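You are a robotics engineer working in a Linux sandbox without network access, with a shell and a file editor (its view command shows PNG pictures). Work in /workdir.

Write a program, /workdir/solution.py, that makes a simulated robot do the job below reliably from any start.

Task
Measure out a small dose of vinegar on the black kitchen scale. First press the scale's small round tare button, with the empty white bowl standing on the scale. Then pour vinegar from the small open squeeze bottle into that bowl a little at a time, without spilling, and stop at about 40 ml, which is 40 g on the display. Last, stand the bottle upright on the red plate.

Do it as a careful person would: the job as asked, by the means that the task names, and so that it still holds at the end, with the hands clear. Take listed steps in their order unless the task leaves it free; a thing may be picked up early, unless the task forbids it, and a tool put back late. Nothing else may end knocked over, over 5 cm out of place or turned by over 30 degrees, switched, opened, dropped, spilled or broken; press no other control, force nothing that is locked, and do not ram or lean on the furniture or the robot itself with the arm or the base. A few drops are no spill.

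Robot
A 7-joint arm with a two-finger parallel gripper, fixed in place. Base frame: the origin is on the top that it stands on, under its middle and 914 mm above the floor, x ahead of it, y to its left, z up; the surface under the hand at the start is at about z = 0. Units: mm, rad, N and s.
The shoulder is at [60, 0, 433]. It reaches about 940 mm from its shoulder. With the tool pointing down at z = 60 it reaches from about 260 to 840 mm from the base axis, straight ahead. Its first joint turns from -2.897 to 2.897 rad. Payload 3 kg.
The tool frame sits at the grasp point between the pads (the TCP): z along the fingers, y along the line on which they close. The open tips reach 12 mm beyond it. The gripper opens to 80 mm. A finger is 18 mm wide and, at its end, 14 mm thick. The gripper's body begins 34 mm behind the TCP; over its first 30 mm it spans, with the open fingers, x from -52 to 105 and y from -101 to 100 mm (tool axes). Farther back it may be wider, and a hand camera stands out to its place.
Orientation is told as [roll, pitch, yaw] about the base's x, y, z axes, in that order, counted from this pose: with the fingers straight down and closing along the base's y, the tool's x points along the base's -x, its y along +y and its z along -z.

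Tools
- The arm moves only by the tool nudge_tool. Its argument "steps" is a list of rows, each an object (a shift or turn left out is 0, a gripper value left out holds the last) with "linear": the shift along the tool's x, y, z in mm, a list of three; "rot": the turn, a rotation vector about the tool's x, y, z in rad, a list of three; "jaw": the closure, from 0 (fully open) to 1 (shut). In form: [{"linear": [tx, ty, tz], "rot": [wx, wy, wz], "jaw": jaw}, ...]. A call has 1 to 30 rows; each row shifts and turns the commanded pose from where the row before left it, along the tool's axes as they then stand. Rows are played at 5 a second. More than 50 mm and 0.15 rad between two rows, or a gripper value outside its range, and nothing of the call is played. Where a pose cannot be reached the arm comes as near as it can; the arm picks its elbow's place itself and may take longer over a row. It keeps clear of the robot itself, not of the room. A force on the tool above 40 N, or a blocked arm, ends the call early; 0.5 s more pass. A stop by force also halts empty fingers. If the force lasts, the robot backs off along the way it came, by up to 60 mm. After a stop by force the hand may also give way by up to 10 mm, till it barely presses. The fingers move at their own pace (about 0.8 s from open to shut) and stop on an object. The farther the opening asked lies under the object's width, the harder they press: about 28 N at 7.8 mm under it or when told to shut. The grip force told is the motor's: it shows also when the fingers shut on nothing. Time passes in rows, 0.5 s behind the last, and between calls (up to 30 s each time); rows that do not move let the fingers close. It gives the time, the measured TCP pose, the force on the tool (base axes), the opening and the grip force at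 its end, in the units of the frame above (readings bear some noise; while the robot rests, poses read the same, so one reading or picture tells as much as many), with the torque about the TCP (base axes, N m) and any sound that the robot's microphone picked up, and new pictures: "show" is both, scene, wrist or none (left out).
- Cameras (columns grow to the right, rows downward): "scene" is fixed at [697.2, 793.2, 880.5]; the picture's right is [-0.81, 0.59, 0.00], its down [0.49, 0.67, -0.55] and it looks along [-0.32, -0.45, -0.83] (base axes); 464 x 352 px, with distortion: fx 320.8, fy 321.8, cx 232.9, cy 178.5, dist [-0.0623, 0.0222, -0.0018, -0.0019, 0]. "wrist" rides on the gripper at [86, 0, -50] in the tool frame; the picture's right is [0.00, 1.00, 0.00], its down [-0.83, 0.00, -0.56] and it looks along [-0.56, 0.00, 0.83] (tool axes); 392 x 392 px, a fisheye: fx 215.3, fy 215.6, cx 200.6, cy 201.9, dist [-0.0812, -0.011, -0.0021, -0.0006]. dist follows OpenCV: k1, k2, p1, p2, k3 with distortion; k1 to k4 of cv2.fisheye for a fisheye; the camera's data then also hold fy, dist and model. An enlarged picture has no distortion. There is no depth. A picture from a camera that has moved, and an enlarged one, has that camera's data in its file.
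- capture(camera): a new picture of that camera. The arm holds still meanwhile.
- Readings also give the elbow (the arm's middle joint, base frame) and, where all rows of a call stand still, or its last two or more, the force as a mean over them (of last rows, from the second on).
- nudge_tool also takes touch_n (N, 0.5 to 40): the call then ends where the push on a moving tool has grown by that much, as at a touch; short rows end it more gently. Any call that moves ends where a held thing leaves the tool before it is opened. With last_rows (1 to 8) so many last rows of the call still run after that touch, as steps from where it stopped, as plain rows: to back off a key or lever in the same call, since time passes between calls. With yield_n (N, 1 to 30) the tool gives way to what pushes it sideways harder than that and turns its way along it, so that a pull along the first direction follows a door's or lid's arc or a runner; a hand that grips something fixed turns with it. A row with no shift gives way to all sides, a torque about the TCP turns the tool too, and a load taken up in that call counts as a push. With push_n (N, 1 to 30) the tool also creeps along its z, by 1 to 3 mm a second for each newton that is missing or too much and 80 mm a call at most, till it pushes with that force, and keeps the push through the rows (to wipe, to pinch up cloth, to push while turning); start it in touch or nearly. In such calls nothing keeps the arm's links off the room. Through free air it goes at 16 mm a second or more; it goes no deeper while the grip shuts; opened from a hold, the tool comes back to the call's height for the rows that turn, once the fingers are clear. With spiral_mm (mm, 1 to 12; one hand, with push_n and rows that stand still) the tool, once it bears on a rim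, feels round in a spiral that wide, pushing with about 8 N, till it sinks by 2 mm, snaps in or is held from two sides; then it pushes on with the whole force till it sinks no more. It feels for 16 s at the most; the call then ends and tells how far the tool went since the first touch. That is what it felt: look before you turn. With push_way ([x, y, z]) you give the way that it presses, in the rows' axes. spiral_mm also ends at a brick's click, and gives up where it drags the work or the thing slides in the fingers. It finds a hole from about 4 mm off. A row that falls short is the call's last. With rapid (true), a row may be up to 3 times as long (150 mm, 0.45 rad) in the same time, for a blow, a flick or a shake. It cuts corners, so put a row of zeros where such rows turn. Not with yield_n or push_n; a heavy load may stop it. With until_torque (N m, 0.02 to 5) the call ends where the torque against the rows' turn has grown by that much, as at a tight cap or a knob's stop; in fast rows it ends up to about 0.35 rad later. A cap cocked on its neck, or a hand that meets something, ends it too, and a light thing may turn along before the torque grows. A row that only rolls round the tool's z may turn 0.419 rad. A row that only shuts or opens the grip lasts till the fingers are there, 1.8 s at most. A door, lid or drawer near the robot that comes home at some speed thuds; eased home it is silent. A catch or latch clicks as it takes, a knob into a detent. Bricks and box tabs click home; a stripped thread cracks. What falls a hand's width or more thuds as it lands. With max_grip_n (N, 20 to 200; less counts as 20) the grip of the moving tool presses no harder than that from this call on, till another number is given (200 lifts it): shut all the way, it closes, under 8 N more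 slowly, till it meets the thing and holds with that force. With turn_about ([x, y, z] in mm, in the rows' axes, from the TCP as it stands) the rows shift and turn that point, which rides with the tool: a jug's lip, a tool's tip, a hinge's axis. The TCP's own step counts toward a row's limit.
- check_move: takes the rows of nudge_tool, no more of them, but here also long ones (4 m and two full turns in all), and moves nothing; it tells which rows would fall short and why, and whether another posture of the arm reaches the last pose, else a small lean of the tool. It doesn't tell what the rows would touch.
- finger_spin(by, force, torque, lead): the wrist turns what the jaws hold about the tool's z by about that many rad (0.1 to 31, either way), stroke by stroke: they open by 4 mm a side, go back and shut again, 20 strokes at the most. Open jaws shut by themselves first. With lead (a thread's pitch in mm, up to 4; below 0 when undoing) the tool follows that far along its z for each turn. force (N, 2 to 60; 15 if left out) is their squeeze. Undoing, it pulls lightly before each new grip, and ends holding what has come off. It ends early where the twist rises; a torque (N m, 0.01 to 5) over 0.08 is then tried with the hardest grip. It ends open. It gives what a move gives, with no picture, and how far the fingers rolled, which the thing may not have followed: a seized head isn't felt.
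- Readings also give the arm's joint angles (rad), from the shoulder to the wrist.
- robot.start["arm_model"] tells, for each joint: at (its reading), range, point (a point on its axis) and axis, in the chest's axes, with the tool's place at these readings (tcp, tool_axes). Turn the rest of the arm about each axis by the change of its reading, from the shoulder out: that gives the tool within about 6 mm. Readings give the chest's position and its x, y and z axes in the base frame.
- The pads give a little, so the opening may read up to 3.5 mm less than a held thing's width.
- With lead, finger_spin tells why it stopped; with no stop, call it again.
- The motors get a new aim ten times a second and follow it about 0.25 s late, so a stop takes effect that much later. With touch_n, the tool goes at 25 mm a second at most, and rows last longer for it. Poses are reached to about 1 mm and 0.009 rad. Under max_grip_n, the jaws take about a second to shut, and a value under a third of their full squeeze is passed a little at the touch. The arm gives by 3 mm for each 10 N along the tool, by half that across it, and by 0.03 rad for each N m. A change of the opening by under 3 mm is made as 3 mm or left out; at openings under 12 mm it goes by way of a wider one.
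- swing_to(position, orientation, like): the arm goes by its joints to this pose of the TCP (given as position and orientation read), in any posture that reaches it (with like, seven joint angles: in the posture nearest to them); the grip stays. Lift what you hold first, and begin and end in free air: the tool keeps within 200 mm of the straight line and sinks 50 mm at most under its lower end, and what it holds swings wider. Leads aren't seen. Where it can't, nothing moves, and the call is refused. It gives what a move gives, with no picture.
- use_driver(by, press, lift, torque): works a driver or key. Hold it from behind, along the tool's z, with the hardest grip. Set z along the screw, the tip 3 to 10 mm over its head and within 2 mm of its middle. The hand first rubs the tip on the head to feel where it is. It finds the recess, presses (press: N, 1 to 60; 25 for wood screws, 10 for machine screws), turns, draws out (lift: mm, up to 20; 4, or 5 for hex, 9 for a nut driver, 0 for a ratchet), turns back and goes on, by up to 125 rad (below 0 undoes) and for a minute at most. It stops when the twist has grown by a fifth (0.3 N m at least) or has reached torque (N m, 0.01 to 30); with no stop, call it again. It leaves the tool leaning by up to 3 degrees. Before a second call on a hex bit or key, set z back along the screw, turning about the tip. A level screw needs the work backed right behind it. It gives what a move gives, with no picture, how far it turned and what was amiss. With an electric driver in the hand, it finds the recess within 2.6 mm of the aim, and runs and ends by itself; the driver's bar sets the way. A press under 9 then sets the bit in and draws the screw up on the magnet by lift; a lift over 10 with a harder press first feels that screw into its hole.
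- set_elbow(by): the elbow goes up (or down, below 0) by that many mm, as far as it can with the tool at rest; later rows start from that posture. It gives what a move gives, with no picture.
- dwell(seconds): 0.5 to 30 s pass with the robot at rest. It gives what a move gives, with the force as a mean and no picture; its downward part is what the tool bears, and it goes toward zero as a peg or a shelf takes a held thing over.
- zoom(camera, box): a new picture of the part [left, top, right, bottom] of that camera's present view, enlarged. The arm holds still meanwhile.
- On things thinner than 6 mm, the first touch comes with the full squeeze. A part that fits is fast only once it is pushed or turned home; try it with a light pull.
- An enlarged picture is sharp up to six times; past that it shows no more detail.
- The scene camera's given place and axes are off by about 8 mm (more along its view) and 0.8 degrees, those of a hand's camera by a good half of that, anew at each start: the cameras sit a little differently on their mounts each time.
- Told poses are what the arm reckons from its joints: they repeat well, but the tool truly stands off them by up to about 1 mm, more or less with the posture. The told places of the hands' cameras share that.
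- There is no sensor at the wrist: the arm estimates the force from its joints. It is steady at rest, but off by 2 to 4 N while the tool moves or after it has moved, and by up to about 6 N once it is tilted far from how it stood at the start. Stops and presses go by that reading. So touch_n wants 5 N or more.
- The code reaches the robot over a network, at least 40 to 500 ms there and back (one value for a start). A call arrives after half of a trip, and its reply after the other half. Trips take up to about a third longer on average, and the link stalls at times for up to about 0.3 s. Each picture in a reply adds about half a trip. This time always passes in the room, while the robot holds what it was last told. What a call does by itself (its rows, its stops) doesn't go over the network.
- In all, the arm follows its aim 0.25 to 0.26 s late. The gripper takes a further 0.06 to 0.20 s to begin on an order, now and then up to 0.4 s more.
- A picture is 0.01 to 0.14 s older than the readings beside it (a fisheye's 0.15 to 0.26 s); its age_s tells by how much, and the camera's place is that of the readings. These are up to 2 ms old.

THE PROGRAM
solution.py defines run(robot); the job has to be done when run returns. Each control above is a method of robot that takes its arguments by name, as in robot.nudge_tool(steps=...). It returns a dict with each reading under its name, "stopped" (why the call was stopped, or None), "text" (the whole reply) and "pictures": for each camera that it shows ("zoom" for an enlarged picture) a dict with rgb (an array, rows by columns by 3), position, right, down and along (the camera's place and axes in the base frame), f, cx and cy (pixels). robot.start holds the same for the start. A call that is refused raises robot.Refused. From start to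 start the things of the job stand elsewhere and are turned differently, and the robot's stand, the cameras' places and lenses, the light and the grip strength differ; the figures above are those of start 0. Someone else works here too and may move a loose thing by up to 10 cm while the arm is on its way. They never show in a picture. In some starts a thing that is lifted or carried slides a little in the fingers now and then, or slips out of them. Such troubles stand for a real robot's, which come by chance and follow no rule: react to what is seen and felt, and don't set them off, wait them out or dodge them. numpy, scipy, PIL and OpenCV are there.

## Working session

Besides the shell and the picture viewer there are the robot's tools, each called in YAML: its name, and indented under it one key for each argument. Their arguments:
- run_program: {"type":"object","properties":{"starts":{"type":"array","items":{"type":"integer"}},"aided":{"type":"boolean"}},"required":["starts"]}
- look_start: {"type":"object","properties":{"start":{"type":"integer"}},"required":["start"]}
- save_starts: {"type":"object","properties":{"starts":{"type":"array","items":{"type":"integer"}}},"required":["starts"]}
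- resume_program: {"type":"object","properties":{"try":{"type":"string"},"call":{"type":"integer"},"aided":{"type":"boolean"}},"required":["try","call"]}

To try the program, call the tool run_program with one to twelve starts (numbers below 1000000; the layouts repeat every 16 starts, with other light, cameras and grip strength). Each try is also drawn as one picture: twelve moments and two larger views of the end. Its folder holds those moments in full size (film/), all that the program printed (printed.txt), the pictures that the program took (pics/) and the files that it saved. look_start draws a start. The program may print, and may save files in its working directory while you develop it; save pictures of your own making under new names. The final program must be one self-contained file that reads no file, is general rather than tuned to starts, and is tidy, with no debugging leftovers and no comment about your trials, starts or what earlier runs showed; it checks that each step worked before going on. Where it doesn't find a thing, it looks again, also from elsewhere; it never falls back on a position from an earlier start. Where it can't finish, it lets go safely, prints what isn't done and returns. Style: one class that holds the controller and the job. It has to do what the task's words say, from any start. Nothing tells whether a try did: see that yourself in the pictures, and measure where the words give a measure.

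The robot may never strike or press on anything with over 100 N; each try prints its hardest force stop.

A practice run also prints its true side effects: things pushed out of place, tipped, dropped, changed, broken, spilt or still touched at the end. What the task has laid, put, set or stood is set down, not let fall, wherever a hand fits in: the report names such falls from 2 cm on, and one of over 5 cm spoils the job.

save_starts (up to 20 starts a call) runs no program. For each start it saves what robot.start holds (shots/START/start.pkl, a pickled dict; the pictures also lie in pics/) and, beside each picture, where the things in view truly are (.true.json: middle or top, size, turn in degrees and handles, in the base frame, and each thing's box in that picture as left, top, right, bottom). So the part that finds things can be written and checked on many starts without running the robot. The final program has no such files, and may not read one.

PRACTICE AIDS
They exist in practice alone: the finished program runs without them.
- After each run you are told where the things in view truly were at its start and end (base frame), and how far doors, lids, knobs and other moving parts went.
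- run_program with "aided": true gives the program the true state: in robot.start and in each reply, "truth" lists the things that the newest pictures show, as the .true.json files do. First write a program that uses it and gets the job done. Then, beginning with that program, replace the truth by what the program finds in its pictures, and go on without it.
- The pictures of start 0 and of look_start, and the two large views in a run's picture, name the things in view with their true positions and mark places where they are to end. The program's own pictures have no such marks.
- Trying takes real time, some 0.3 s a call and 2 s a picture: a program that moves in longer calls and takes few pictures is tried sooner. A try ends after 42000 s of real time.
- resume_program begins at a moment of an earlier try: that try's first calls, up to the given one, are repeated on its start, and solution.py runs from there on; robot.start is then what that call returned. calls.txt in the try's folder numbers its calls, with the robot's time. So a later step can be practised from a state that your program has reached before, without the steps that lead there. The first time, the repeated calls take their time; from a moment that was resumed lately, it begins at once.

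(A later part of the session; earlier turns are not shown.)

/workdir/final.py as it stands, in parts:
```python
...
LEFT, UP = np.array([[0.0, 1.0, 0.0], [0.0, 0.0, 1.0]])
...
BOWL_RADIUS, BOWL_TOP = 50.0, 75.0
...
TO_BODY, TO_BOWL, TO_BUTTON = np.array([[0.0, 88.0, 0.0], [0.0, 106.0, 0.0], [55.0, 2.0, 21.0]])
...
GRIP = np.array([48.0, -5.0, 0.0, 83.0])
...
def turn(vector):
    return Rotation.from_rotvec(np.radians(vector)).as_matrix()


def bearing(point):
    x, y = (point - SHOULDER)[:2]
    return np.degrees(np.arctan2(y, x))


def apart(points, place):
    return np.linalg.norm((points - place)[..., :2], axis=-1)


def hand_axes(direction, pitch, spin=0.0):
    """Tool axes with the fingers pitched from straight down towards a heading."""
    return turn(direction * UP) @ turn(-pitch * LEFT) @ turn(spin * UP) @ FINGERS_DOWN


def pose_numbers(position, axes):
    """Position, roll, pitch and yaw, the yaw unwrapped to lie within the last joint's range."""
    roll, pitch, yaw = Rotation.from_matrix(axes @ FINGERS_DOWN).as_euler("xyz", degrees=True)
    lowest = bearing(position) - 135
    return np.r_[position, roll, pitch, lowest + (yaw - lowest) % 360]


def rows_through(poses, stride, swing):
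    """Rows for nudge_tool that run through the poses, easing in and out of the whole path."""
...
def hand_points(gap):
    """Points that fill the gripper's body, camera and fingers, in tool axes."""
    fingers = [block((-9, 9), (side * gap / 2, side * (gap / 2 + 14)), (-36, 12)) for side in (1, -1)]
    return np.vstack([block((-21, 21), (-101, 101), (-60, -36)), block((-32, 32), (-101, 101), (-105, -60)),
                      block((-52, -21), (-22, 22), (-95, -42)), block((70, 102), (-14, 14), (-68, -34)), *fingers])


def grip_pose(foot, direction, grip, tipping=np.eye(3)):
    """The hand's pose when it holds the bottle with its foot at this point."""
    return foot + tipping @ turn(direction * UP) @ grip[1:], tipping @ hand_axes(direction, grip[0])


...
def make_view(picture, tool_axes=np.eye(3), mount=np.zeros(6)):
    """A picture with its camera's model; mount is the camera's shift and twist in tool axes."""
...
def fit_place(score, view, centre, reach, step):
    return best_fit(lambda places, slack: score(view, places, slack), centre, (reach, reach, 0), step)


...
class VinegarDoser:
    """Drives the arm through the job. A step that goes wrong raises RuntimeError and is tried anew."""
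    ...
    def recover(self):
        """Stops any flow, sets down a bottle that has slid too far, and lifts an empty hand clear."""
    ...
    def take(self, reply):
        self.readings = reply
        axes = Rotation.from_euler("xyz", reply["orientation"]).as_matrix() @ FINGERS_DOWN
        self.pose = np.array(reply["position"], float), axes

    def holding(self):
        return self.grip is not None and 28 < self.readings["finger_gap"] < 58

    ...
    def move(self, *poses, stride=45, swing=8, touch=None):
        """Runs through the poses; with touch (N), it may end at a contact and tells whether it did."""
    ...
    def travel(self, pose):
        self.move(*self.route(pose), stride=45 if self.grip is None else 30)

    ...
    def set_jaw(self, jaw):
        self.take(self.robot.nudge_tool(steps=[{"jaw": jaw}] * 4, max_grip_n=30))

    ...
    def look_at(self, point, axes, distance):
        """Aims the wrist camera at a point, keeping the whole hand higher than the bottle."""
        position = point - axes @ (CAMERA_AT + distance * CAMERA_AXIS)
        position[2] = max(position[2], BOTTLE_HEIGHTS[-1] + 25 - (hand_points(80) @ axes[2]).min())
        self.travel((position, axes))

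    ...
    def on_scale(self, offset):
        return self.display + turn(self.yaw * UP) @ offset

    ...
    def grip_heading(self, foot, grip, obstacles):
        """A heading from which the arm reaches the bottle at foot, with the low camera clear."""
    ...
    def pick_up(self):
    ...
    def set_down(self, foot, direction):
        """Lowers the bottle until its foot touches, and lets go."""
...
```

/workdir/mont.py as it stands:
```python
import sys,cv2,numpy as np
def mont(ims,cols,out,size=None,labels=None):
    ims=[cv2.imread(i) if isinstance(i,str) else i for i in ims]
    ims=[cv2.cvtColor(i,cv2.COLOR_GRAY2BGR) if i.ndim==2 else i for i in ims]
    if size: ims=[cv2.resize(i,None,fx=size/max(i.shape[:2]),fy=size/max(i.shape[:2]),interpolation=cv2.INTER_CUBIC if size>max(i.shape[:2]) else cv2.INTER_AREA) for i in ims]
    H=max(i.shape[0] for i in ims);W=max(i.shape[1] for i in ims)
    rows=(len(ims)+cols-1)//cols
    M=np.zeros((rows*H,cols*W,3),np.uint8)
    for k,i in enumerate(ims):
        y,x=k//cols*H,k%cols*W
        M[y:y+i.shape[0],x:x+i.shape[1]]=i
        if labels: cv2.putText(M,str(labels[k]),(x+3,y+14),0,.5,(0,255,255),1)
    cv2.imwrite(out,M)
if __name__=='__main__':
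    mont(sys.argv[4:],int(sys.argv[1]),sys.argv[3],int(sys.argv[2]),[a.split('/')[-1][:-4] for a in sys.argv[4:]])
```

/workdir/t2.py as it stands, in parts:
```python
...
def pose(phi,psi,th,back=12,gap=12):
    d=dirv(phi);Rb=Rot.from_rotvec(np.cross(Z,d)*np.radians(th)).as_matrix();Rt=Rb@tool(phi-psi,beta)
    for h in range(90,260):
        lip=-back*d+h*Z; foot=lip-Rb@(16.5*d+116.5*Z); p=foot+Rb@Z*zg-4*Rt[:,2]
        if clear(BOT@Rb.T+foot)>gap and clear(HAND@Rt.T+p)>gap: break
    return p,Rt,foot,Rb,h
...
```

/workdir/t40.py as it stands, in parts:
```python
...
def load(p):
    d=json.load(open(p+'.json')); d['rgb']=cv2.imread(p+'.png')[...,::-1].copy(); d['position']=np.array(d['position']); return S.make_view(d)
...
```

run_program:
  starts: [131]

```text
start 131: the program ran to its end; ended at 211 s after 152 calls; force stops 0; side effects: none; picture: runs/033_start131/film.png
truly, at the start (base frame, mm): kitchen scale tare button middle [631.0, 628.0, 19.0], slid to -0.0 (shut 0.0, open 2.0); vinegar squeeze bottle middle [453.0, 344.0, 58.0], turned -42.0 degrees; small white bowl middle [517.0, 655.0, 46.0], turned 45.0 degrees; red side plate middle [241.0, 439.0, 14.0], turned 68.0 degrees
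truly, at the end (base frame, mm): kitchen scale tare button middle [631.0, 629.0, 19.0], slid to -0.0 (shut 0.0, open 2.0); vinegar squeeze bottle middle [242.0, 439.0, 63.0], turned -6.0 degrees; small white bowl middle [517.0, 655.0, 46.0], turned 45.0 degrees; red side plate middle [241.0, 439.0, 14.0], turned 68.0 degrees; dial middle [325.0, 721.0, 48.0], turned to 0.0 degrees (shut 0.0, open 355.0); kitchen scale middle [530.0, 643.0, 9.0], turned 49.0 degrees; kitchen timer middle [325.0, 721.0, 17.0], turned 35.0 degrees
truly, parts that move: kitchen scale tare button slides from 0 (shut) to 2 (open) mm: -0 at the start, -0 to 1.6 on the way, -0 at the end; dial turns from 0 (shut) to 355 (open) degrees: 0 at the start, 0 to 0 on the way, 0 at the end; pan unit top drawer slides from 0 (shut) to 460 (open) mm: 0 at the start, 0 to 0 on the way, 0 at the end; induction plate heat dial turns from 210 (shut) to 0 (open) degrees: 210 at the start, 210 to 210 on the way, 210 at the end; kitchen tongs arm turns from 0 (shut) to 7 (open) degrees: -0 at the start, -0 to -0 on the way, -0 at the end
The scale is tared.
Done: 41 g are in the bowl and the bottle stands on the plate.
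```

```bash
cd /workdir && cmp solution.py final.py && cat final.py > exp_scale.py && cat >> exp_scale.py <<'EOF'


class Test(VinegarDoser):
    def tare(self):
        super().tare()
        home = self.bottle
        for offset in ((-58, 25, 18), (-15, 12, 18), (-60, 168, 18), (58, 170, 18)):
            try:
                if not self.holding():
                    self.pick_up()
                foot = self.on_scale(np.array(offset, float))
                direction = self.grip_heading(foot, self.grip, [(self.bowl, BOWL_RADIUS)])
                self.travel(grip_pose(foot + 80 * UP, direction, self.grip))
                self.set_down(foot, direction)
                self.bottle = home
                t0 = self.readings["clock"]
                self.pick_up()
                print("TEST", offset, "set", foot.round(), "found", self.picked_from[0].round(), "heading", round(self.picked_from[1] - bearing(foot)), "grip", self.grip, self.readings["finger_gap"], "took", round(self.readings["clock"] - t0))
            except RuntimeError as trouble:
                print("TEST", offset, trouble)
                self.recover()


def run(robot):
    Test(robot).run()
EOF
cp exp_scale.py solution.py
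```

```text
(no output)
```

run_program:
  starts: [3,10,13]

```text
start 3: the program ran to its end; ended at 304 s after 239 calls; force stops 0; side effects: none; picture: runs/034_start3/film.png
truly, at the start (base frame, mm): kitchen scale tare button middle [631.0, 628.0, 19.0], slid to -0.0 (shut 0.0, open 2.0); vinegar squeeze bottle middle [453.0, 344.0, 58.0], turned -42.0 degrees; small white bowl middle [517.0, 655.0, 46.0], turned 45.0 degrees; red side plate middle [241.0, 439.0, 14.0], turned 68.0 degrees
truly, at the end (base frame, mm): kitchen scale tare button middle [631.0, 629.0, 19.0], slid to -0.0 (shut 0.0, open 2.0); vinegar squeeze bottle middle [243.0, 439.0, 63.0], turned -14.0 degrees; small white bowl middle [517.0, 655.0, 46.0], turned 45.0 degrees; red side plate middle [241.0, 439.0, 14.0], turned 68.0 degrees; dial middle [325.0, 721.0, 48.0], turned to 0.0 degrees (shut 0.0, open 355.0); kitchen scale middle [530.0, 643.0, 9.0], turned 49.0 degrees; kitchen timer middle [325.0, 721.0, 17.0], turned 35.0 degrees
truly, parts that move: kitchen scale tare button slides from 0 (shut) to 2 (open) mm: -0 at the start, -0 to 0.6 on the way, -0 at the end; dial turns from 0 (shut) to 355 (open) degrees: 0 at the start, 0 to 0 on the way, 0 at the end; pan unit top drawer slides from 0 (shut) to 460 (open) mm: 0 at the start, 0 to 0 on the way, 0 at the end; induction plate heat dial turns from 210 (shut) to 0 (open) degrees: 210 at the start, 210 to 210 on the way, 210 at the end; kitchen tongs arm turns from 0 (shut) to 7 (open) degrees: -0 at the start, -0 to -0 on the way, -0 at the end
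The scale is tared.
TEST (-58, 25, 18) set [540. 560.  18.] found [542. 561.  18.] heading 70 grip [ 47.625 -10.25    1.125  82.25 ] 48.5 took 22
TEST (-15, 12, 18) set [578. 584.  18.] found [580. 581.  18.] heading 70 grip [48. -5.  0. 83.] 48.7 took 24
TEST (-60, 168, 18) set [431. 653.  18.] found [432. 653.  18.] heading 70 grip [44.25  -4.625  1.125 84.875] 48.7 took 25
TEST (58, 170, 18) there is no way to reach the bottle's place
Done: 41 g are in the bowl and the bottle stands on the plate.

start 10: the program ran to its end; ended at 339 s after 217 calls; force stops 0; side effects: none; picture: runs/034_start10/film.png
truly, at the start (base frame, mm): kitchen scale tare button middle [561.0, 558.0, 19.0], slid to -0.0 (shut 0.0, open 2.0); vinegar squeeze bottle middle [458.0, 370.0, 58.0], turned 90.0 degrees; small white bowl middle [446.0, 584.0, 46.0], turned 45.0 degrees; red side plate middle [258.0, 392.0, 14.0], turned -57.0 degrees
truly, at the end (base frame, mm): kitchen scale tare button middle [561.0, 558.0, 19.0], slid to -0.0 (shut 0.0, open 2.0); vinegar squeeze bottle middle [262.0, 388.0, 63.0], turned 97.0 degrees; small white bowl middle [419.0, 621.0, 46.0], turned 41.0 degrees; red side plate middle [258.0, 392.0, 14.0], turned -57.0 degrees; kitchen scale middle [460.0, 573.0, 9.0], turned 49.0 degrees; dial middle [255.0, 650.0, 48.0], turned to 0.0 degrees (shut 0.0, open 355.0); kitchen timer middle [255.0, 650.0, 17.0], turned 35.0 degrees
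truly, parts that move: kitchen scale tare button slides from 0 (shut) to 2 (open) mm: -0 at the start, -0 to 1 on the way, -0 at the end; dial turns from 0 (shut) to 355 (open) degrees: 0 at the start, 0 to 0 on the way, 0 at the end; pan unit top drawer slides from 0 (shut) to 460 (open) mm: 0 at the start, 0 to 0 on the way, 0 at the end; induction plate heat dial turns from 210 (shut) to 0 (open) degrees: 210 at the start, 210 to 210 on the way, 210 at the end
The scale is tared.
TEST (-58, 25, 18) set [467. 488.  18.] found [468. 487.  18.] heading 70 grip [48. -5.  0. 83.] 49.4 took 21
TEST (-15, 12, 18) set [505. 512.  18.] found [503. 513.  18.] heading 70 grip [48. -5.  0. 83.] 49.3 took 21
TEST (-60, 168, 18) set [358. 580.  18.] found [357. 580.  18.] heading 70 grip [48. -5.  0. 83.] 47.4 took 25
TEST (58, 170, 18) the arm did not get there (out of reach)
Trouble: the arm did not get there (out of reach)
Done: 40 g are in the bowl and the bottle stands on the plate.

start 13: the program ran to its end; ended at 332 s after 269 calls; force stops 0; side effects: none; picture: runs/034_start13/film.png
truly, at the start (base frame, mm): kitchen scale tare button middle [791.0, -2.0, 19.0], slid to -0.0 (shut 0.0, open 2.0); vinegar squeeze bottle middle [447.0, -64.0, 58.0], turned 51.0 degrees; small white bowl middle [729.0, 98.0, 46.0], turned 0.0 degrees; red side plate middle [500.0, 124.0, 14.0], turned 102.0 degrees; kitchen tongs middle [172.0, 470.0, 98.0], turned 0.0 degrees; kitchen tongs arm middle [165.0, 495.0, 98.0], turned to -0.0 degrees (shut 0.0, open 7.0); lid middle [675.0, 460.0, 264.0], turned 0.0 degrees; chicken cutlet middle [164.0, 591.0, 75.0]; walnut chopping board middle [200.0, 572.0, 29.0], turned 1.0 degrees; upper sheet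 pan middle [57.0, 560.0, 79.0], turned 0.0 degrees; dial middle [640.0, 280.0, 48.0], turned to 0.0 degrees (shut 0.0, open 355.0); lower sheet pan middle [57.0, 560.0, 72.0], turned 0.0 degrees
truly, at the end (base frame, mm): kitchen scale tare button middle [791.0, -2.0, 19.0], slid to -0.0 (shut 0.0, open 2.0); vinegar squeeze bottle middle [502.0, 121.0, 63.0], turned 76.0 degrees; small white bowl middle [729.0, 98.0, 46.0], turned 0.0 degrees; red side plate middle [500.0, 124.0, 14.0], turned 102.0 degrees; kitchen scale middle [730.0, 80.0, 9.0], turned 4.0 degrees; dial middle [640.0, 280.0, 48.0], turned to 0.0 degrees (shut 0.0, open 355.0); kitchen timer middle [640.0, 280.0, 17.0], turned -10.0 degrees
truly, parts that move: kitchen scale tare button slides from 0 (shut) to 2 (open) mm: -0 at the start, -0 to 1.1 on the way, -0 at the end; kitchen tongs arm turns from 0 (shut) to 7 (open) degrees: -0 at the start, -0 to -0 on the way, -0 at the end; dial turns from 0 (shut) to 355 (open) degrees: 0 at the start, 0 to 0 on the way, 0 at the end; pan unit top drawer slides from 0 (shut) to 460 (open) mm: 0 at the start, 0 to 0 on the way, 0 at the end; induction plate heat dial turns from 210 (shut) to 0 (open) degrees: 210 at the start, 210 to 210 on the way, 210 at the end
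The scale is tared.
TEST (-58, 25, 18) set [677.  14.  18.] found [678.  14.  18.] heading 70 grip [48. -5.  0. 83.] 49.0 took 21
TEST (-15, 12, 18) set [721.   4.  18.] found [723.   5.  18.] heading 70 grip [48. -5.  0. 83.] 49.0 took 22
TEST (-60, 168, 18) set [664. 156.  18.] found [665. 157.  18.] heading 70 grip [48. -5.  0. 83.] 49.0 took 24
TEST (58, 170, 18) set [782. 168.  18.] found [782. 166.  18.] heading -70 grip [48. -5.  0. 83.] 49.0 took 35
Done: 40 g are in the bowl and the bottle stands on the plate.
```

```bash
cd /workdir && cp final.py solution.py
```

```text
(no output)
```

View /workdir/runs/034_start10/film.png

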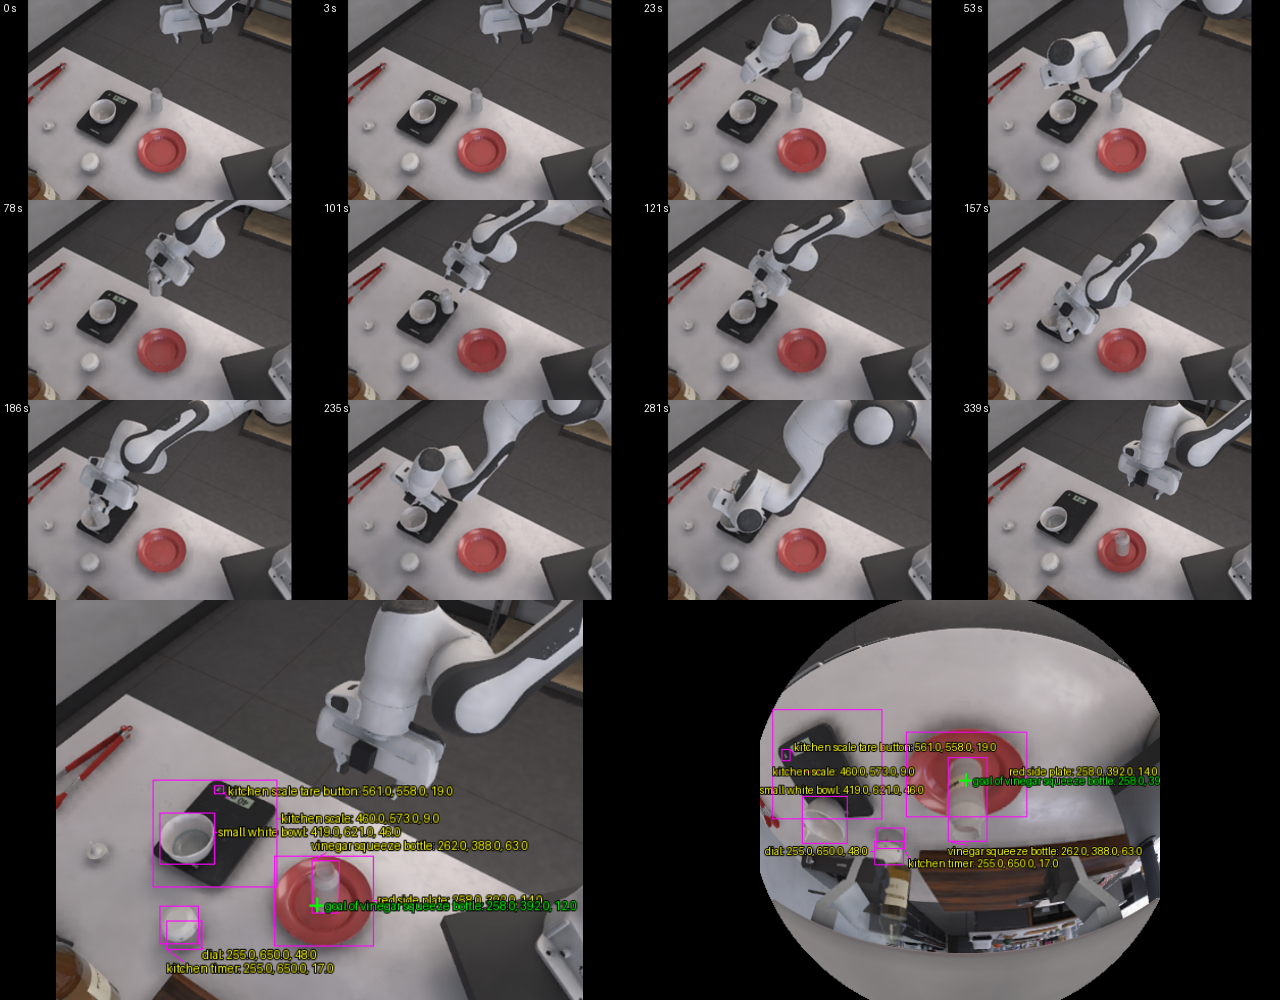

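```bash
cd /workdir && sed -n 100,140p runs/034_start10/calls.txt | tr '\n' ';'; echo; ls runs/034_start10/pics | grep png | sed -n 50,85p | tr '\n' ' '
```

```text
100 176.5 s zoom;101 181.2 s nudge_tool;102 183.1 s nudge_tool;103 186.3 s nudge_tool;104 186.6 s capture;105 188.5 s check_move;106 188.7 s check_move;107 189.1 s check_move;108 196.4 s nudge_tool;109 199.2 s nudge_tool;110 201.0 s dwell;111 208.2 s nudge_tool;112 210.0 s nudge_tool;113 211.7 s dwell;114 212.9 s nudge_tool;115 213.2 s capture;116 214.8 s nudge_tool;117 215.0 s capture;118 215.5 s capture;119 219.0 s nudge_tool;120 223.2 s nudge_tool;121 223.5 s zoom;122 225.9 s dwell;123 226.2 s zoom;124 227.4 s nudge_tool;125 227.7 s zoom;126 228.8 s nudge_tool;127 229.1 s zoom;128 230.2 s nudge_tool;129 230.6 s zoom;130 231.8 s nudge_tool;131 232.1 s zoom;132 233.3 s nudge_tool;133 233.6 s zoom;134 234.8 s nudge_tool;135 235.1 s zoom;136 236.2 s nudge_tool;137 236.5 s zoom;138 237.6 s nudge_tool;139 237.9 s zoom;140 239.1 s nudge_tool;
149_zoom.png 151_zoom.png 153_zoom.png 155_zoom.png 157_zoom.png 159_zoom.png 161_zoom.png 163_zoom.png 166_zoom.png 168_zoom.png 170_zoom.png 172_zoom.png 174_zoom.png 176_zoom.png 178_zoom.png 180_zoom.png 183_zoom.png 185_zoom.png 187_zoom.png 189_zoom.png 191_zoom.png 193_zoom.png 195_zoom.png 197_zoom.png 198_wrist.png 202_zoom.png 204_zoom.png 205_wrist.png 208_zoom.png 210_zoom.png 211_wrist.png 215_zoom.png 217_zoom.png 218_wrist.png 221_zoom.png 223_zoom.png 
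```

```bash
cd /workdir && grep -h "DBG grip" runs/02[3-7]_*/printed.txt runs/01[6-9]_*/printed.txt runs/02[0-2]_*/printed.txt 2>/dev/null | awk '{print $3}' | sort | uniq -c; cat final.py > exp_far.py && cat >> exp_far.py <<'EOF'


def run(robot):
    np.set_printoptions(suppress=True, precision=2, linewidth=200)
    R = VinegarDoser(robot)
    R.grip, R.yaw, R.bowl = GRIP, 49.0, np.array([446.0, 584, 0])
    R.display = R.bowl - turn(49 * UP) @ TO_BOWL
    foot = R.on_scale(np.array([58.0, 170, 18]))
    direction = R.grip_heading(foot, R.grip, [(R.bowl, BOWL_RADIUS)])
    print("heading", direction - bearing(foot), "from", pose_numbers(*R.aim), R.readings["joint angles"])
    route = R.route(grip_pose(foot + 80 * UP, direction, R.grip))
    print([pose_numbers(*p).round() for p in route])
    rows = rows_through([R.aim, *route], 30, 8)
    print(len(rows), robot.check_move(steps=rows[:30])["text"])
    position, axes = R.aim
    for first in range(0, len(rows), 3):
        part = rows[first:first + 3]
        for row in part:
            position = position + axes @ row["linear"]
            axes = axes @ Rotation.from_rotvec(row["rot"]).as_matrix()
        R.take(robot.nudge_tool(steps=part))
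        print(first, pose_numbers(position, axes).round(), pose_numbers(*R.pose).round(), R.readings["joint angles"], R.readings["stopped"])
    print([j["range"] for j in robot.start["arm_model"]["joints"]] if "arm_model" in robot.start else "")
EOF
cp exp_far.py solution.py
```

```text
     43 70
```

resume_program:
  try: "034_start10"
  call: 103

```text
start 10: the program crashed; ended at 203 s after 16 calls; force stops 0; side effects: vinegar squeezer is still touched; picture: runs/035_start10/film.png
truly, at the start (base frame, mm): kitchen scale tare button middle [561.0, 558.0, 19.0], slid to -0.0 (shut 0.0, open 2.0); vinegar squeeze bottle middle [458.0, 370.0, 58.0], turned 90.0 degrees; small white bowl middle [446.0, 584.0, 46.0], turned 45.0 degrees; red side plate middle [258.0, 392.0, 14.0], turned -57.0 degrees
truly, at the end (base frame, mm): kitchen scale tare button middle [561.0, 558.0, 19.0], slid to -0.0 (shut 0.0, open 2.0); vinegar squeeze bottle middle [420.0, 651.0, 171.0], turned -12.0 degrees; small white bowl middle [423.0, 617.0, 46.0], turned 45.0 degrees; red side plate middle [258.0, 392.0, 14.0], turned -57.0 degrees; kitchen scale middle [460.0, 573.0, 9.0], turned 49.0 degrees; dial middle [255.0, 650.0, 48.0], turned to 0.0 degrees (shut 0.0, open 355.0); kitchen timer middle [255.0, 650.0, 17.0], turned 35.0 degrees; nozzle cap middle [460.0, 813.0, 23.0], turned 45.0 degrees; frying oil bottle middle [152.0, 803.0, 134.0], turned 45.0 degrees; induction plate heat dial middle [432.0, 996.0, 37.0], turned to 210.0 degrees (shut 210.0, open 0.0); clean frying tongs middle [693.0, 842.0, 15.0], turned 135.0 degrees
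truly, parts that move: kitchen scale tare button slides from 0 (shut) to 2 (open) mm: -0 at the start, -0 to 1 on the way, -0 at the end; dial turns from 0 (shut) to 355 (open) degrees: 0 at the start, 0 to 0 on the way, 0 at the end; induction plate heat dial turns from 210 (shut) to 0 (open) degrees: 210 at the start, 210 to 210 on the way, 210 at the end
heading -70.0 from [359.9  575.3  211.6   -0.29 -48.01 132.93] [-0.077, 1.175, 1.114, 1.941, -0.286, 0.522, -1.412]
[array([360., 575., 212.,  -0., -48., 133.]), array([431., 671., 212.,  -0., -48.,  -9.]), array([431., 671., 181.,  -0., -48.,  -9.])]
30 every row is in reach
0 [362. 578. 212.  -0. -48. 129.] [362. 578. 212.  -0. -48. 129.] [-0.072, 1.159, 1.101, 1.963, -0.279, 0.452, -1.37] None
3 [367. 585. 212.  -0. -48. 119.] [368. 585. 212.   0. -48. 118.] [-0.037, 1.11, 1.059, 2.019, -0.253, 0.251, -1.243] None
6 [375. 596. 212.  -0. -48. 102.] [376. 596. 211.   0. -48. 102.] [0.094, 1.004, 0.948, 2.072, -0.162, -0.056, -1.03] None
9 [386. 610. 212.  -0. -48.  81.] [387. 611. 212.  -1. -48.  81.] [0.398, 0.867, 0.724, 2.065, 0.101, -0.365, -0.806] None
12 [397. 626. 212.  -0. -48.  58.] [398. 626. 211.  -0. -48.  58.] [0.84, 0.812, 0.415, 1.923, 0.627, -0.515, -0.709] None
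15 [409. 641. 212.  -0. -48.  35.] [409. 641. 211.   0. -48.  34.] [1.354, 0.955, -0.054, 1.438, 1.709, -0.483, -1.161] None
18 [419. 655. 212.  -0. -48.  14.] [414. 647. 211.  -0. -48.  26.] [1.48, 1.14, -0.326, 1.047, 2.417, -0.574, -1.635] None
21 [428. 666. 212.  -0. -48.  -3.] [415. 648. 212.  -0. -48.  25.] [1.518, 1.175, -0.436, 0.995, 2.608, -0.572, -1.749] None
24 [431. 671. 195.   0. -48.  -9.] [414. 647. 212.  -0. -48.  24.] [1.567, 1.218, -0.585, 0.955, 2.845, -0.578, -1.874] None
27 [431. 671. 181.   0. -48.  -9.] [413. 648. 198.   0. -48.  24.] [1.569, 1.248, -0.585, 0.944, 2.833, -0.565, -1.841] None
Traceback (most recent call last):
  File "solution.py", line 866, in run
    print([j["range"] for j in robot.start["arm_model"]["joints"]] if "arm_model" in robot.start else "")
                               ~~~~~~~~~~~~~~~~~~~~~~~~^^^^^^^^^^
KeyError: 'joints'
```

```bash
cd /workdir && cp final.py solution.py && python3 - <<'EOF'
import pickle
d=pickle.load(open('shots/10/start.pkl','rb')); print(d['arm_model'])
EOF
```

```text
{'at': [0.58608, -0.25203, 0.03368, 2.48099, 0.01047, 0.91281, 0.61209], 'range': [[-2.86234, 2.86234], [-1.72788, 1.72788], [-2.86234, 2.86234], [0.10472, 3.03687], [-2.86234, 2.86234], [-0.57596, 3.12414], [-3.64774, 2.07694]], 'point': [[60.0, 0.0, 0.0], [60.0, 0.0, 0.0], [-5.6, -43.6, 306.1], [59.3, 2.9, 326.6], [348.7, 207.2, 157.0], [348.7, 207.2, 157.0], [420.7, 257.7, 49.9]], 'axis': [[0.0, 0.0, 1.0], [-0.5531, 0.8331, 0.0], [-0.2077, -0.1379, 0.9684], [-0.58, 0.8146, -0.0084], [0.6474, 0.4546, -0.6117], [-0.5748, 0.8183, -0.0002], [-0.0001, -0.0003, -1.0]], 'slides': [False, False, False, False, False, False, False], 'tcp': [420.7, 257.7, -50.1], 'tool_axes': [[-1.0, -0.0002, 0.0001], [-0.0002, 1.0, -0.0003], [-0.0001, -0.0003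, -1.0]]}
```

```bash
cd /workdir && cat > t42.py <<'EOF'
import json,cv2,glob,numpy as np,solution as S
np.set_printoptions(suppress=True,precision=1)
def load(p):
    d=json.load(open(p[:-4]+'.json')); d['rgb']=cv2.imread(p)[...,::-1].copy(); d['position']=np.array(d['position']); return S.make_view(d)
for p in sorted(glob.glob('runs/034_start10/pics/*_wrist.png')+glob.glob('runs/034_start10/pics/*_scene.png'))[:34]:
    v=load(p); s,pl=S.fit_place(S.bowl_score,v,np.array([446,584,0.]),60,2)
    print(p.split('/')[-1],round(s,2),pl,v.eye)
EOF
python3 t42.py; sed -n 36,104p runs/034_start10/calls.txt | tr '\n' ';'; python3 - <<'EOF'
import glob,cv2
import sys; sys.path.insert(0,'/workdir')
from mont import mont
f=sorted(glob.glob('/workdir/runs/034_start10/film/*.png'))
mont([cv2.imread(p)[100:330,120:400] for p in f[4:10]],3,'/workdir/v_10.png',450,[p.split('/')[-1] for p in f[4:10]])
EOF
```

```text
000_scene.png 0.9 [450.5 568.5   0. ] [-152.8  474.7  850.1]
000_wrist.png 0.75 [436.  577.5   0. ] [334.3 256.9 433.9]
001_scene.png 0.9 [451.  568.5   0. ] [-152.8  474.7  850.1]
002_wrist.png 0.76 [436.  577.5   0. ] [334.3 257.  433.8]
003_scene.png 0.9 [450.5 568.5   0. ] [-152.8  474.7  850.1]
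004_scene.png 0.9 [451.  568.5   0. ] [-152.8  474.7  850.1]
006_scene.png 0.9 [450.5 568.    0. ] [-152.8  474.7  850.1]
008_wrist.png 0.87 [438.5 574.    0. ] [342.6 411.1 282.3]
018_wrist.png 0.65 [454.5 586.5   0. ] [567.2 511.  263.3]
039_wrist.png 0.49 [450.5 563.    0. ] [545.7 161.8 255.8]
050_wrist.png 0.27 [418.5 631.    0. ] [496.4 279.4 162.6]
062_wrist.png 0.4 [406.5 619.    0. ] [544.5 160.4 256.2]
065_wrist.png 0.36 [403.5 606.5   0. ] [544.5 160.4 256.2]
076_wrist.png 0.33 [447.5 570.5   0. ] [516.4 399.5 182.2]
088_wrist.png 0.54 [434.5 599.    0. ] [544.1 160.7 256.5]
090_wrist.png 0.56 [425. 593.   0.] [544.1 160.7 256.5]
101_wrist.png 0.25 [455.5 586.5   0. ] [549.9 424.  181.5]
111_wrist.png 0.55 [426.5 594.    0. ] [545.6 159.7 255.6]
114_scene.png 0.76 [428.  601.5   0. ] [-152.8  474.7  850.1]
118_wrist.png 0.62 [428.  604.5   0. ] [512.2 393.4 273.8]
129_wrist.png 0.39 [424.5 608.    0. ] [423.8 504.8 181.5]
142_wrist.png 0.44 [424.  611.5   0. ] [539.5 462.7 243. ]
144_wrist.png 0.72 [422.5 612.5   0. ] [510.5 497.  243.6]
145_wrist.png 0.68 [422.5 612.5   0. ] [510.5 497.  243.6]
198_wrist.png 0.37 [487. 537.   0.] [490.5 533.5 188.8]
205_wrist.png 0.39 [487.  537.5   0. ] [487.9 534.2 190.4]
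211_wrist.png 0.37 [486.5 537.    0. ] [485.4 535.6 192.4]
218_wrist.png 0.39 [484.5 533.5   0. ] [481.7 536.3 194.4]
224_wrist.png 0.4 [485.5 534.    0. ] [480.3 537.1 195.7]
231_wrist.png 0.41 [484.5 533.5   0. ] [479.6 536.6 195.4]
240_wrist.png 0.41 [415.5 601.    0. ] [377.6 265.4 205.6]
241_wrist.png 0.43 [416.  599.5   0. ] [377.4 264.2 205.3]
243_wrist.png 0.51 [417.5 581.5   0. ] [358.6 284.  128.7]
244_wrist.png 0.53 [417.5 585.    0. ] [358.7 284.1 128.7]
36 66.1 s zoom;37 70.8 s nudge_tool;38 72.7 s nudge_tool;39 75.9 s nudge_tool;40 76.2 s capture;41 77.9 s check_move;42 80.3 s nudge_tool;43 83.0 s nudge_tool;44 86.2 s nudge_tool;45 88.2 s nudge_tool;46 90.2 s nudge_tool;47 92.9 s nudge_tool;48 93.2 s zoom;49 93.6 s capture;50 94.3 s zoom;51 94.7 s capture;52 95.1 s check_move;53 97.7 s nudge_tool;54 98.0 s zoom;55 100.7 s nudge_tool;56 101.0 s zoom;57 105.7 s nudge_tool;58 107.9 s nudge_tool;59 111.1 s nudge_tool;60 111.3 s capture;61 113.1 s check_move;62 114.7 s nudge_tool;63 117.5 s nudge_tool;64 120.8 s nudge_tool;65 122.8 s nudge_tool;66 124.8 s nudge_tool;67 127.8 s nudge_tool;68 128.1 s zoom;69 128.5 s capture;70 129.2 s zoom;71 129.7 s capture;72 130.1 s check_move;73 132.9 s nudge_tool;74 133.2 s zoom;75 135.9 s nudge_tool;76 136.3 s zoom;77 141.0 s nudge_tool;78 143.0 s nudge_tool;79 146.1 s nudge_tool;80 146.4 s capture;81 148.2 s check_move;82 151.0 s nudge_tool;83 153.8 s nudge_tool;84 157.0 s nudge_tool;85 159.0 s nudge_tool;86 161.0 s nudge_tool;87 164.8 s nudge_tool;88 165.1 s zoom;89 165.5 s capture;90 166.3 s zoom;91 166.7 s capture;92 167.6 s zoom;93 170.1 s nudge_tool;94 170.4 s zoom;95 170.8 s capture;96 171.2 s check_move;97 173.2 s nudge_tool;98 173.5 s zoom;99 176.2 s nudge_tool;100 176.5 s zoom;101 181.2 s nudge_tool;102 183.1 s nudge_tool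;103 186.3 s nudge_tool;104 186.6 s capture;
```

View /workdir/v_10.png

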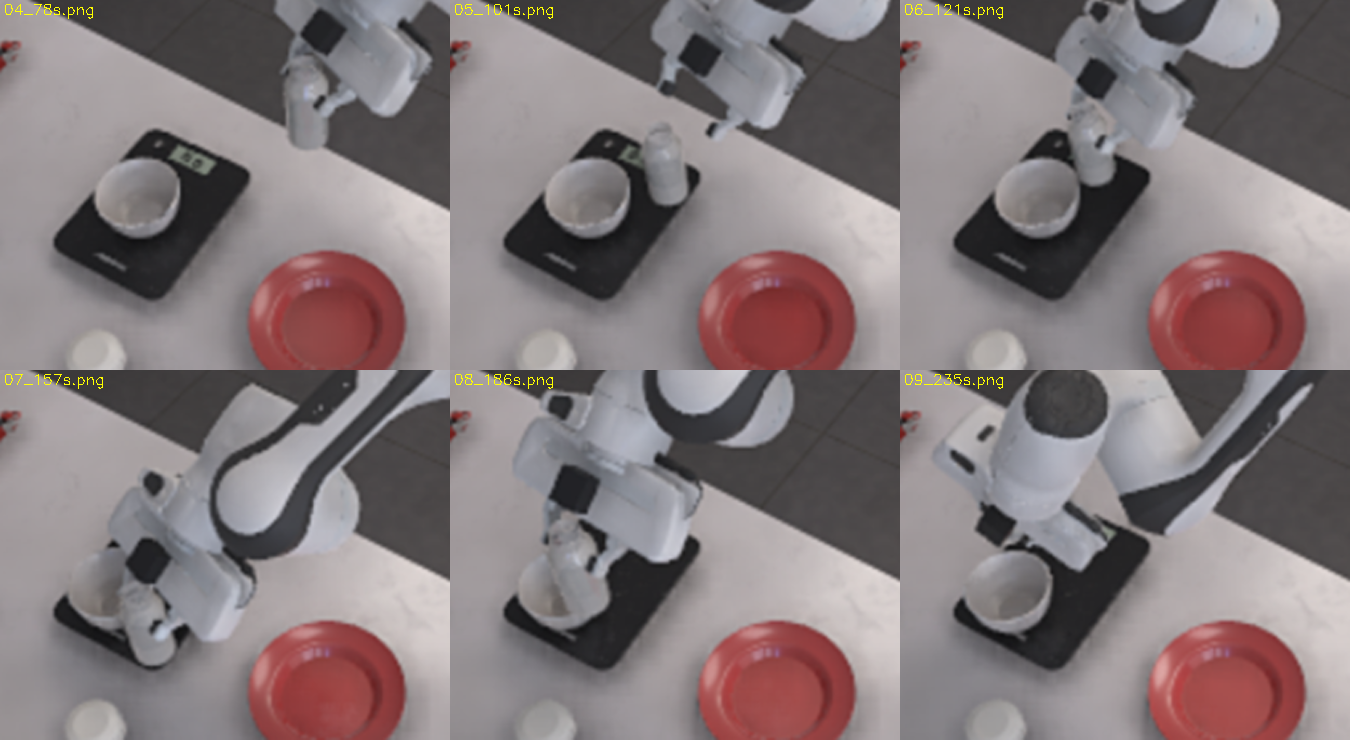

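```bash
cd /workdir && P=runs/034_start10/pics; ls $P | grep png | sed -n 24,46p | tr '\n' ' '; python3 - <<'EOF'
import glob,cv2
from mont import mont
P='runs/034_start10/pics/'
f=[p for p in sorted(glob.glob(P+'*.png')) if 60<=int(p.split('/')[-1][:3])<=129]
ims=[]
for p in f:
    im=cv2.imread(p)
    ims.append(im)
mont(ims,6,'v_10b.png',250,[p.split('/')[-1][:-4] for p in f])
EOF
```

```text
062_wrist.png 064_zoom.png 065_wrist.png 068_zoom.png 071_zoom.png 076_wrist.png 087_zoom.png 088_wrist.png 089_zoom.png 090_wrist.png 093_zoom.png 096_zoom.png 101_wrist.png 110_zoom.png 111_wrist.png 113_zoom.png 114_scene.png 115_zoom.png 117_zoom.png 118_wrist.png 121_zoom.png 124_zoom.png 129_wrist.png 
```

View /workdir/v_10b.png

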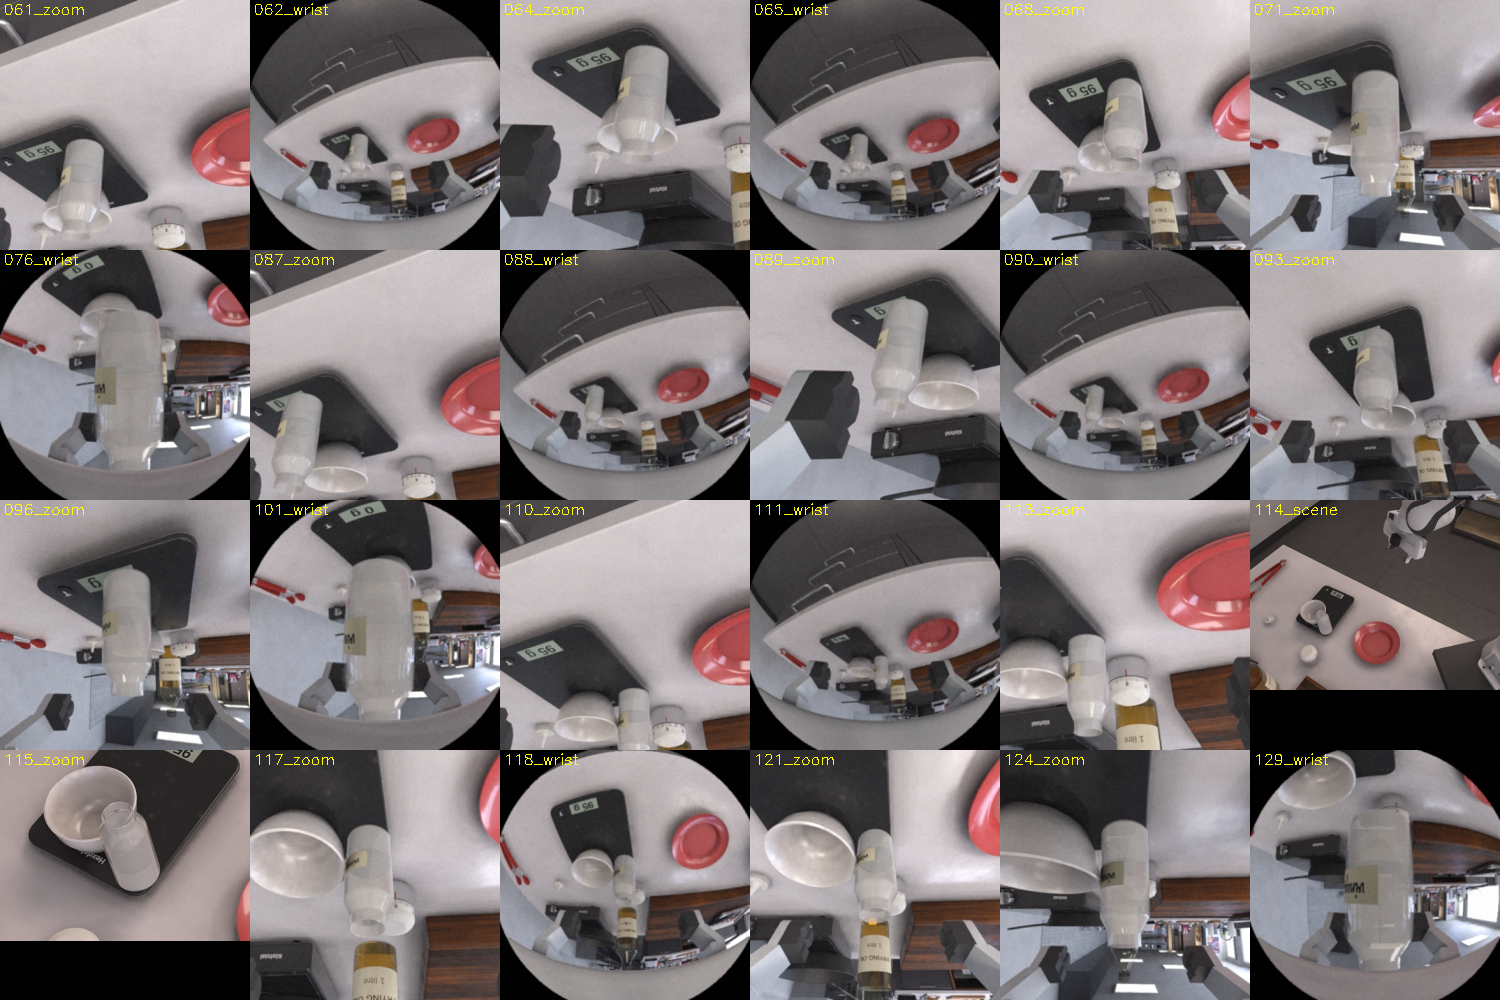

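```bash
cd /workdir && cat final.py > exp_far.py && cat >> exp_far.py <<'EOF'


def run(robot):
    np.set_printoptions(suppress=True, precision=1, linewidth=200)
    R = VinegarDoser(robot)
    def tell(what):
        t = [t["centre"] for t in robot.capture(camera="scene").get("truth", []) if "bowl" in t["name"] and "small" in t["name"]]
        points = hand_points(80) @ R.pose[1].T + R.pose[0]
        near = points[apart(points, np.array([446, 584, 0])) < 60]
        print(what, R.readings["clock"], "tcp", R.pose[0], "lowest over bowl", near[:, 2].min(initial=999).round(), "force", R.readings["contact_force"], "bowl", t)
    tell("start")
    R.set_jaw(0.0); tell("open")
    R.move((R.aim[0] + 80 * UP, R.aim[1]), stride=25); tell("up")
    home = np.array([458, 370, 0.0])
    R.look_at(home + 58 * UP, hand_axes(bearing(home) + 70, 15), 300); tell("away")
EOF
cp exp_far.py solution.py
```

```text
(no output)
```

resume_program:
  try: "034_start10"
  call: 64
  aided: true

```text
start 10: the program ran to its end; ended at 130 s after 9 calls; force stops 0; side effects: none; picture: runs/036_start10/film.png
truly, at the start (base frame, mm): kitchen scale tare button middle [561.0, 558.0, 19.0], slid to -0.0 (shut 0.0, open 2.0); vinegar squeeze bottle middle [458.0, 370.0, 58.0], turned 90.0 degrees; small white bowl middle [446.0, 584.0, 46.0], turned 45.0 degrees; red side plate middle [258.0, 392.0, 14.0], turned -57.0 degrees
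truly, at the end (base frame, mm): kitchen scale tare button middle [561.0, 558.0, 19.0], slid to -0.0 (shut 0.0, open 2.0); vinegar squeeze bottle middle [504.0, 513.0, 76.0], turned 96.0 degrees; small white bowl middle [423.0, 617.0, 46.0], turned 45.0 degrees; red side plate middle [258.0, 392.0, 14.0], turned -57.0 degrees; kitchen scale middle [460.0, 573.0, 9.0], turned 49.0 degrees
truly, parts that move: kitchen scale tare button slides from 0 (shut) to 2 (open) mm: -0 at the start, -0 to 1 on the way, -0 at the end; dial turns from 0 (shut) to 355 (open) degrees: 0 at the start, 0 to 0 on the way, 0 at the end
start 120.8 tcp [508.1 507.9 101.5] lowest over bowl 999.0 force [-2.0, -0.2, 1.9] bowl [[446.0, 584.0, 46.0]]
open 124.0 tcp [507.1 507.4 101.3] lowest over bowl 999.0 force [-2.1, -0.3, 0.7] bowl [[423.0, 617.0, 46.0]]
up 126.4 tcp [507.3 507.3 181.4] lowest over bowl 999.0 force [-2.0, -1.7, -0.2] bowl [[423.0, 617.0, 46.0]]
away 129.8 tcp [507.9 249.3 229.4] lowest over bowl 999.0 force [0.3, -1.5, -0.2] bowl [[423.0, 617.0, 46.0]]
```

```bash
cd /workdir && cp final.py solution.py
```

```text
(no output)
```

```bash
cd /workdir && cmp solution.py final.py && diff final_v1.py solution.py; awk 'length>120' solution.py | wc -l
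```

```text
25c25
< TO_BOWL, TO_BUTTON = np.array([[0.0, 106.0, 0.0], [55.0, 2.0, 21.0]])
---
> TO_BODY, TO_BOWL, TO_BUTTON = np.array([[0.0, 88.0, 0.0], [0.0, 106.0, 0.0], [55.0, 2.0, 21.0]])
627a628,638
>     def footing(self, places):
>         """The places at the height of what a bottle would stand on there: counter, plate or scale."""
>         heights = np.where(apart(places, self.plate) < PLATE_RADIUS, PLATE_FLOOR, 0.0)
>         if self.display is not None:
>             offsets = (places - self.on_scale(TO_BODY)) @ turn(self.yaw * UP)
>             heights = np.where((2 * abs(offsets[..., :2]) < SCALE_SIZE).all(-1), SCALE_TOP, heights)
>         return places * [1, 1, 0] + heights[..., None] * UP
> 
>     def standing_score(self, view, places, step):
>         return bottle_score(view, self.footing(places), step)
> 
629c640,642
<         return fit_place(bottle_score, self.zoom(place + 58 * UP, 80 + reach, camera), place, reach, 1.5)
---
>         view = self.zoom(self.footing(place) + 58 * UP, 80 + reach, camera)
>         score, place = fit_place(self.standing_score, view, place, reach, 1.5)
>         return score, self.footing(place)
635,636c648,650
<             score, place = self.inspect_bottle(fit_place(bottle_score, self.look(), self.bottle, 130, 2)[1], 30)
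<         if score < 0.33 or apart(place, self.bowl) < 2 * BOWL_RADIUS:
---
>             _, place = fit_place(self.standing_score, self.look(), self.bottle, 130, 2)
>             score, place = self.inspect_bottle(place, 30)
>         if score < 0.33 or apart(place, self.bowl) < BOWL_RADIUS + BOTTLE_RADII[-1]:
638c652
<         self.bottle = np.r_[place[:2], PLATE_FLOOR if apart(place, self.plate) < PLATE_RADIUS else 0]
---
>         self.bottle = place
646c660
<             for place in likely_places(bottle_score, survey, 5, 0.2, self.plate, 550):
---
>             for place in likely_places(self.standing_score, survey, 5, 0.2, self.plate, 550):
0
```

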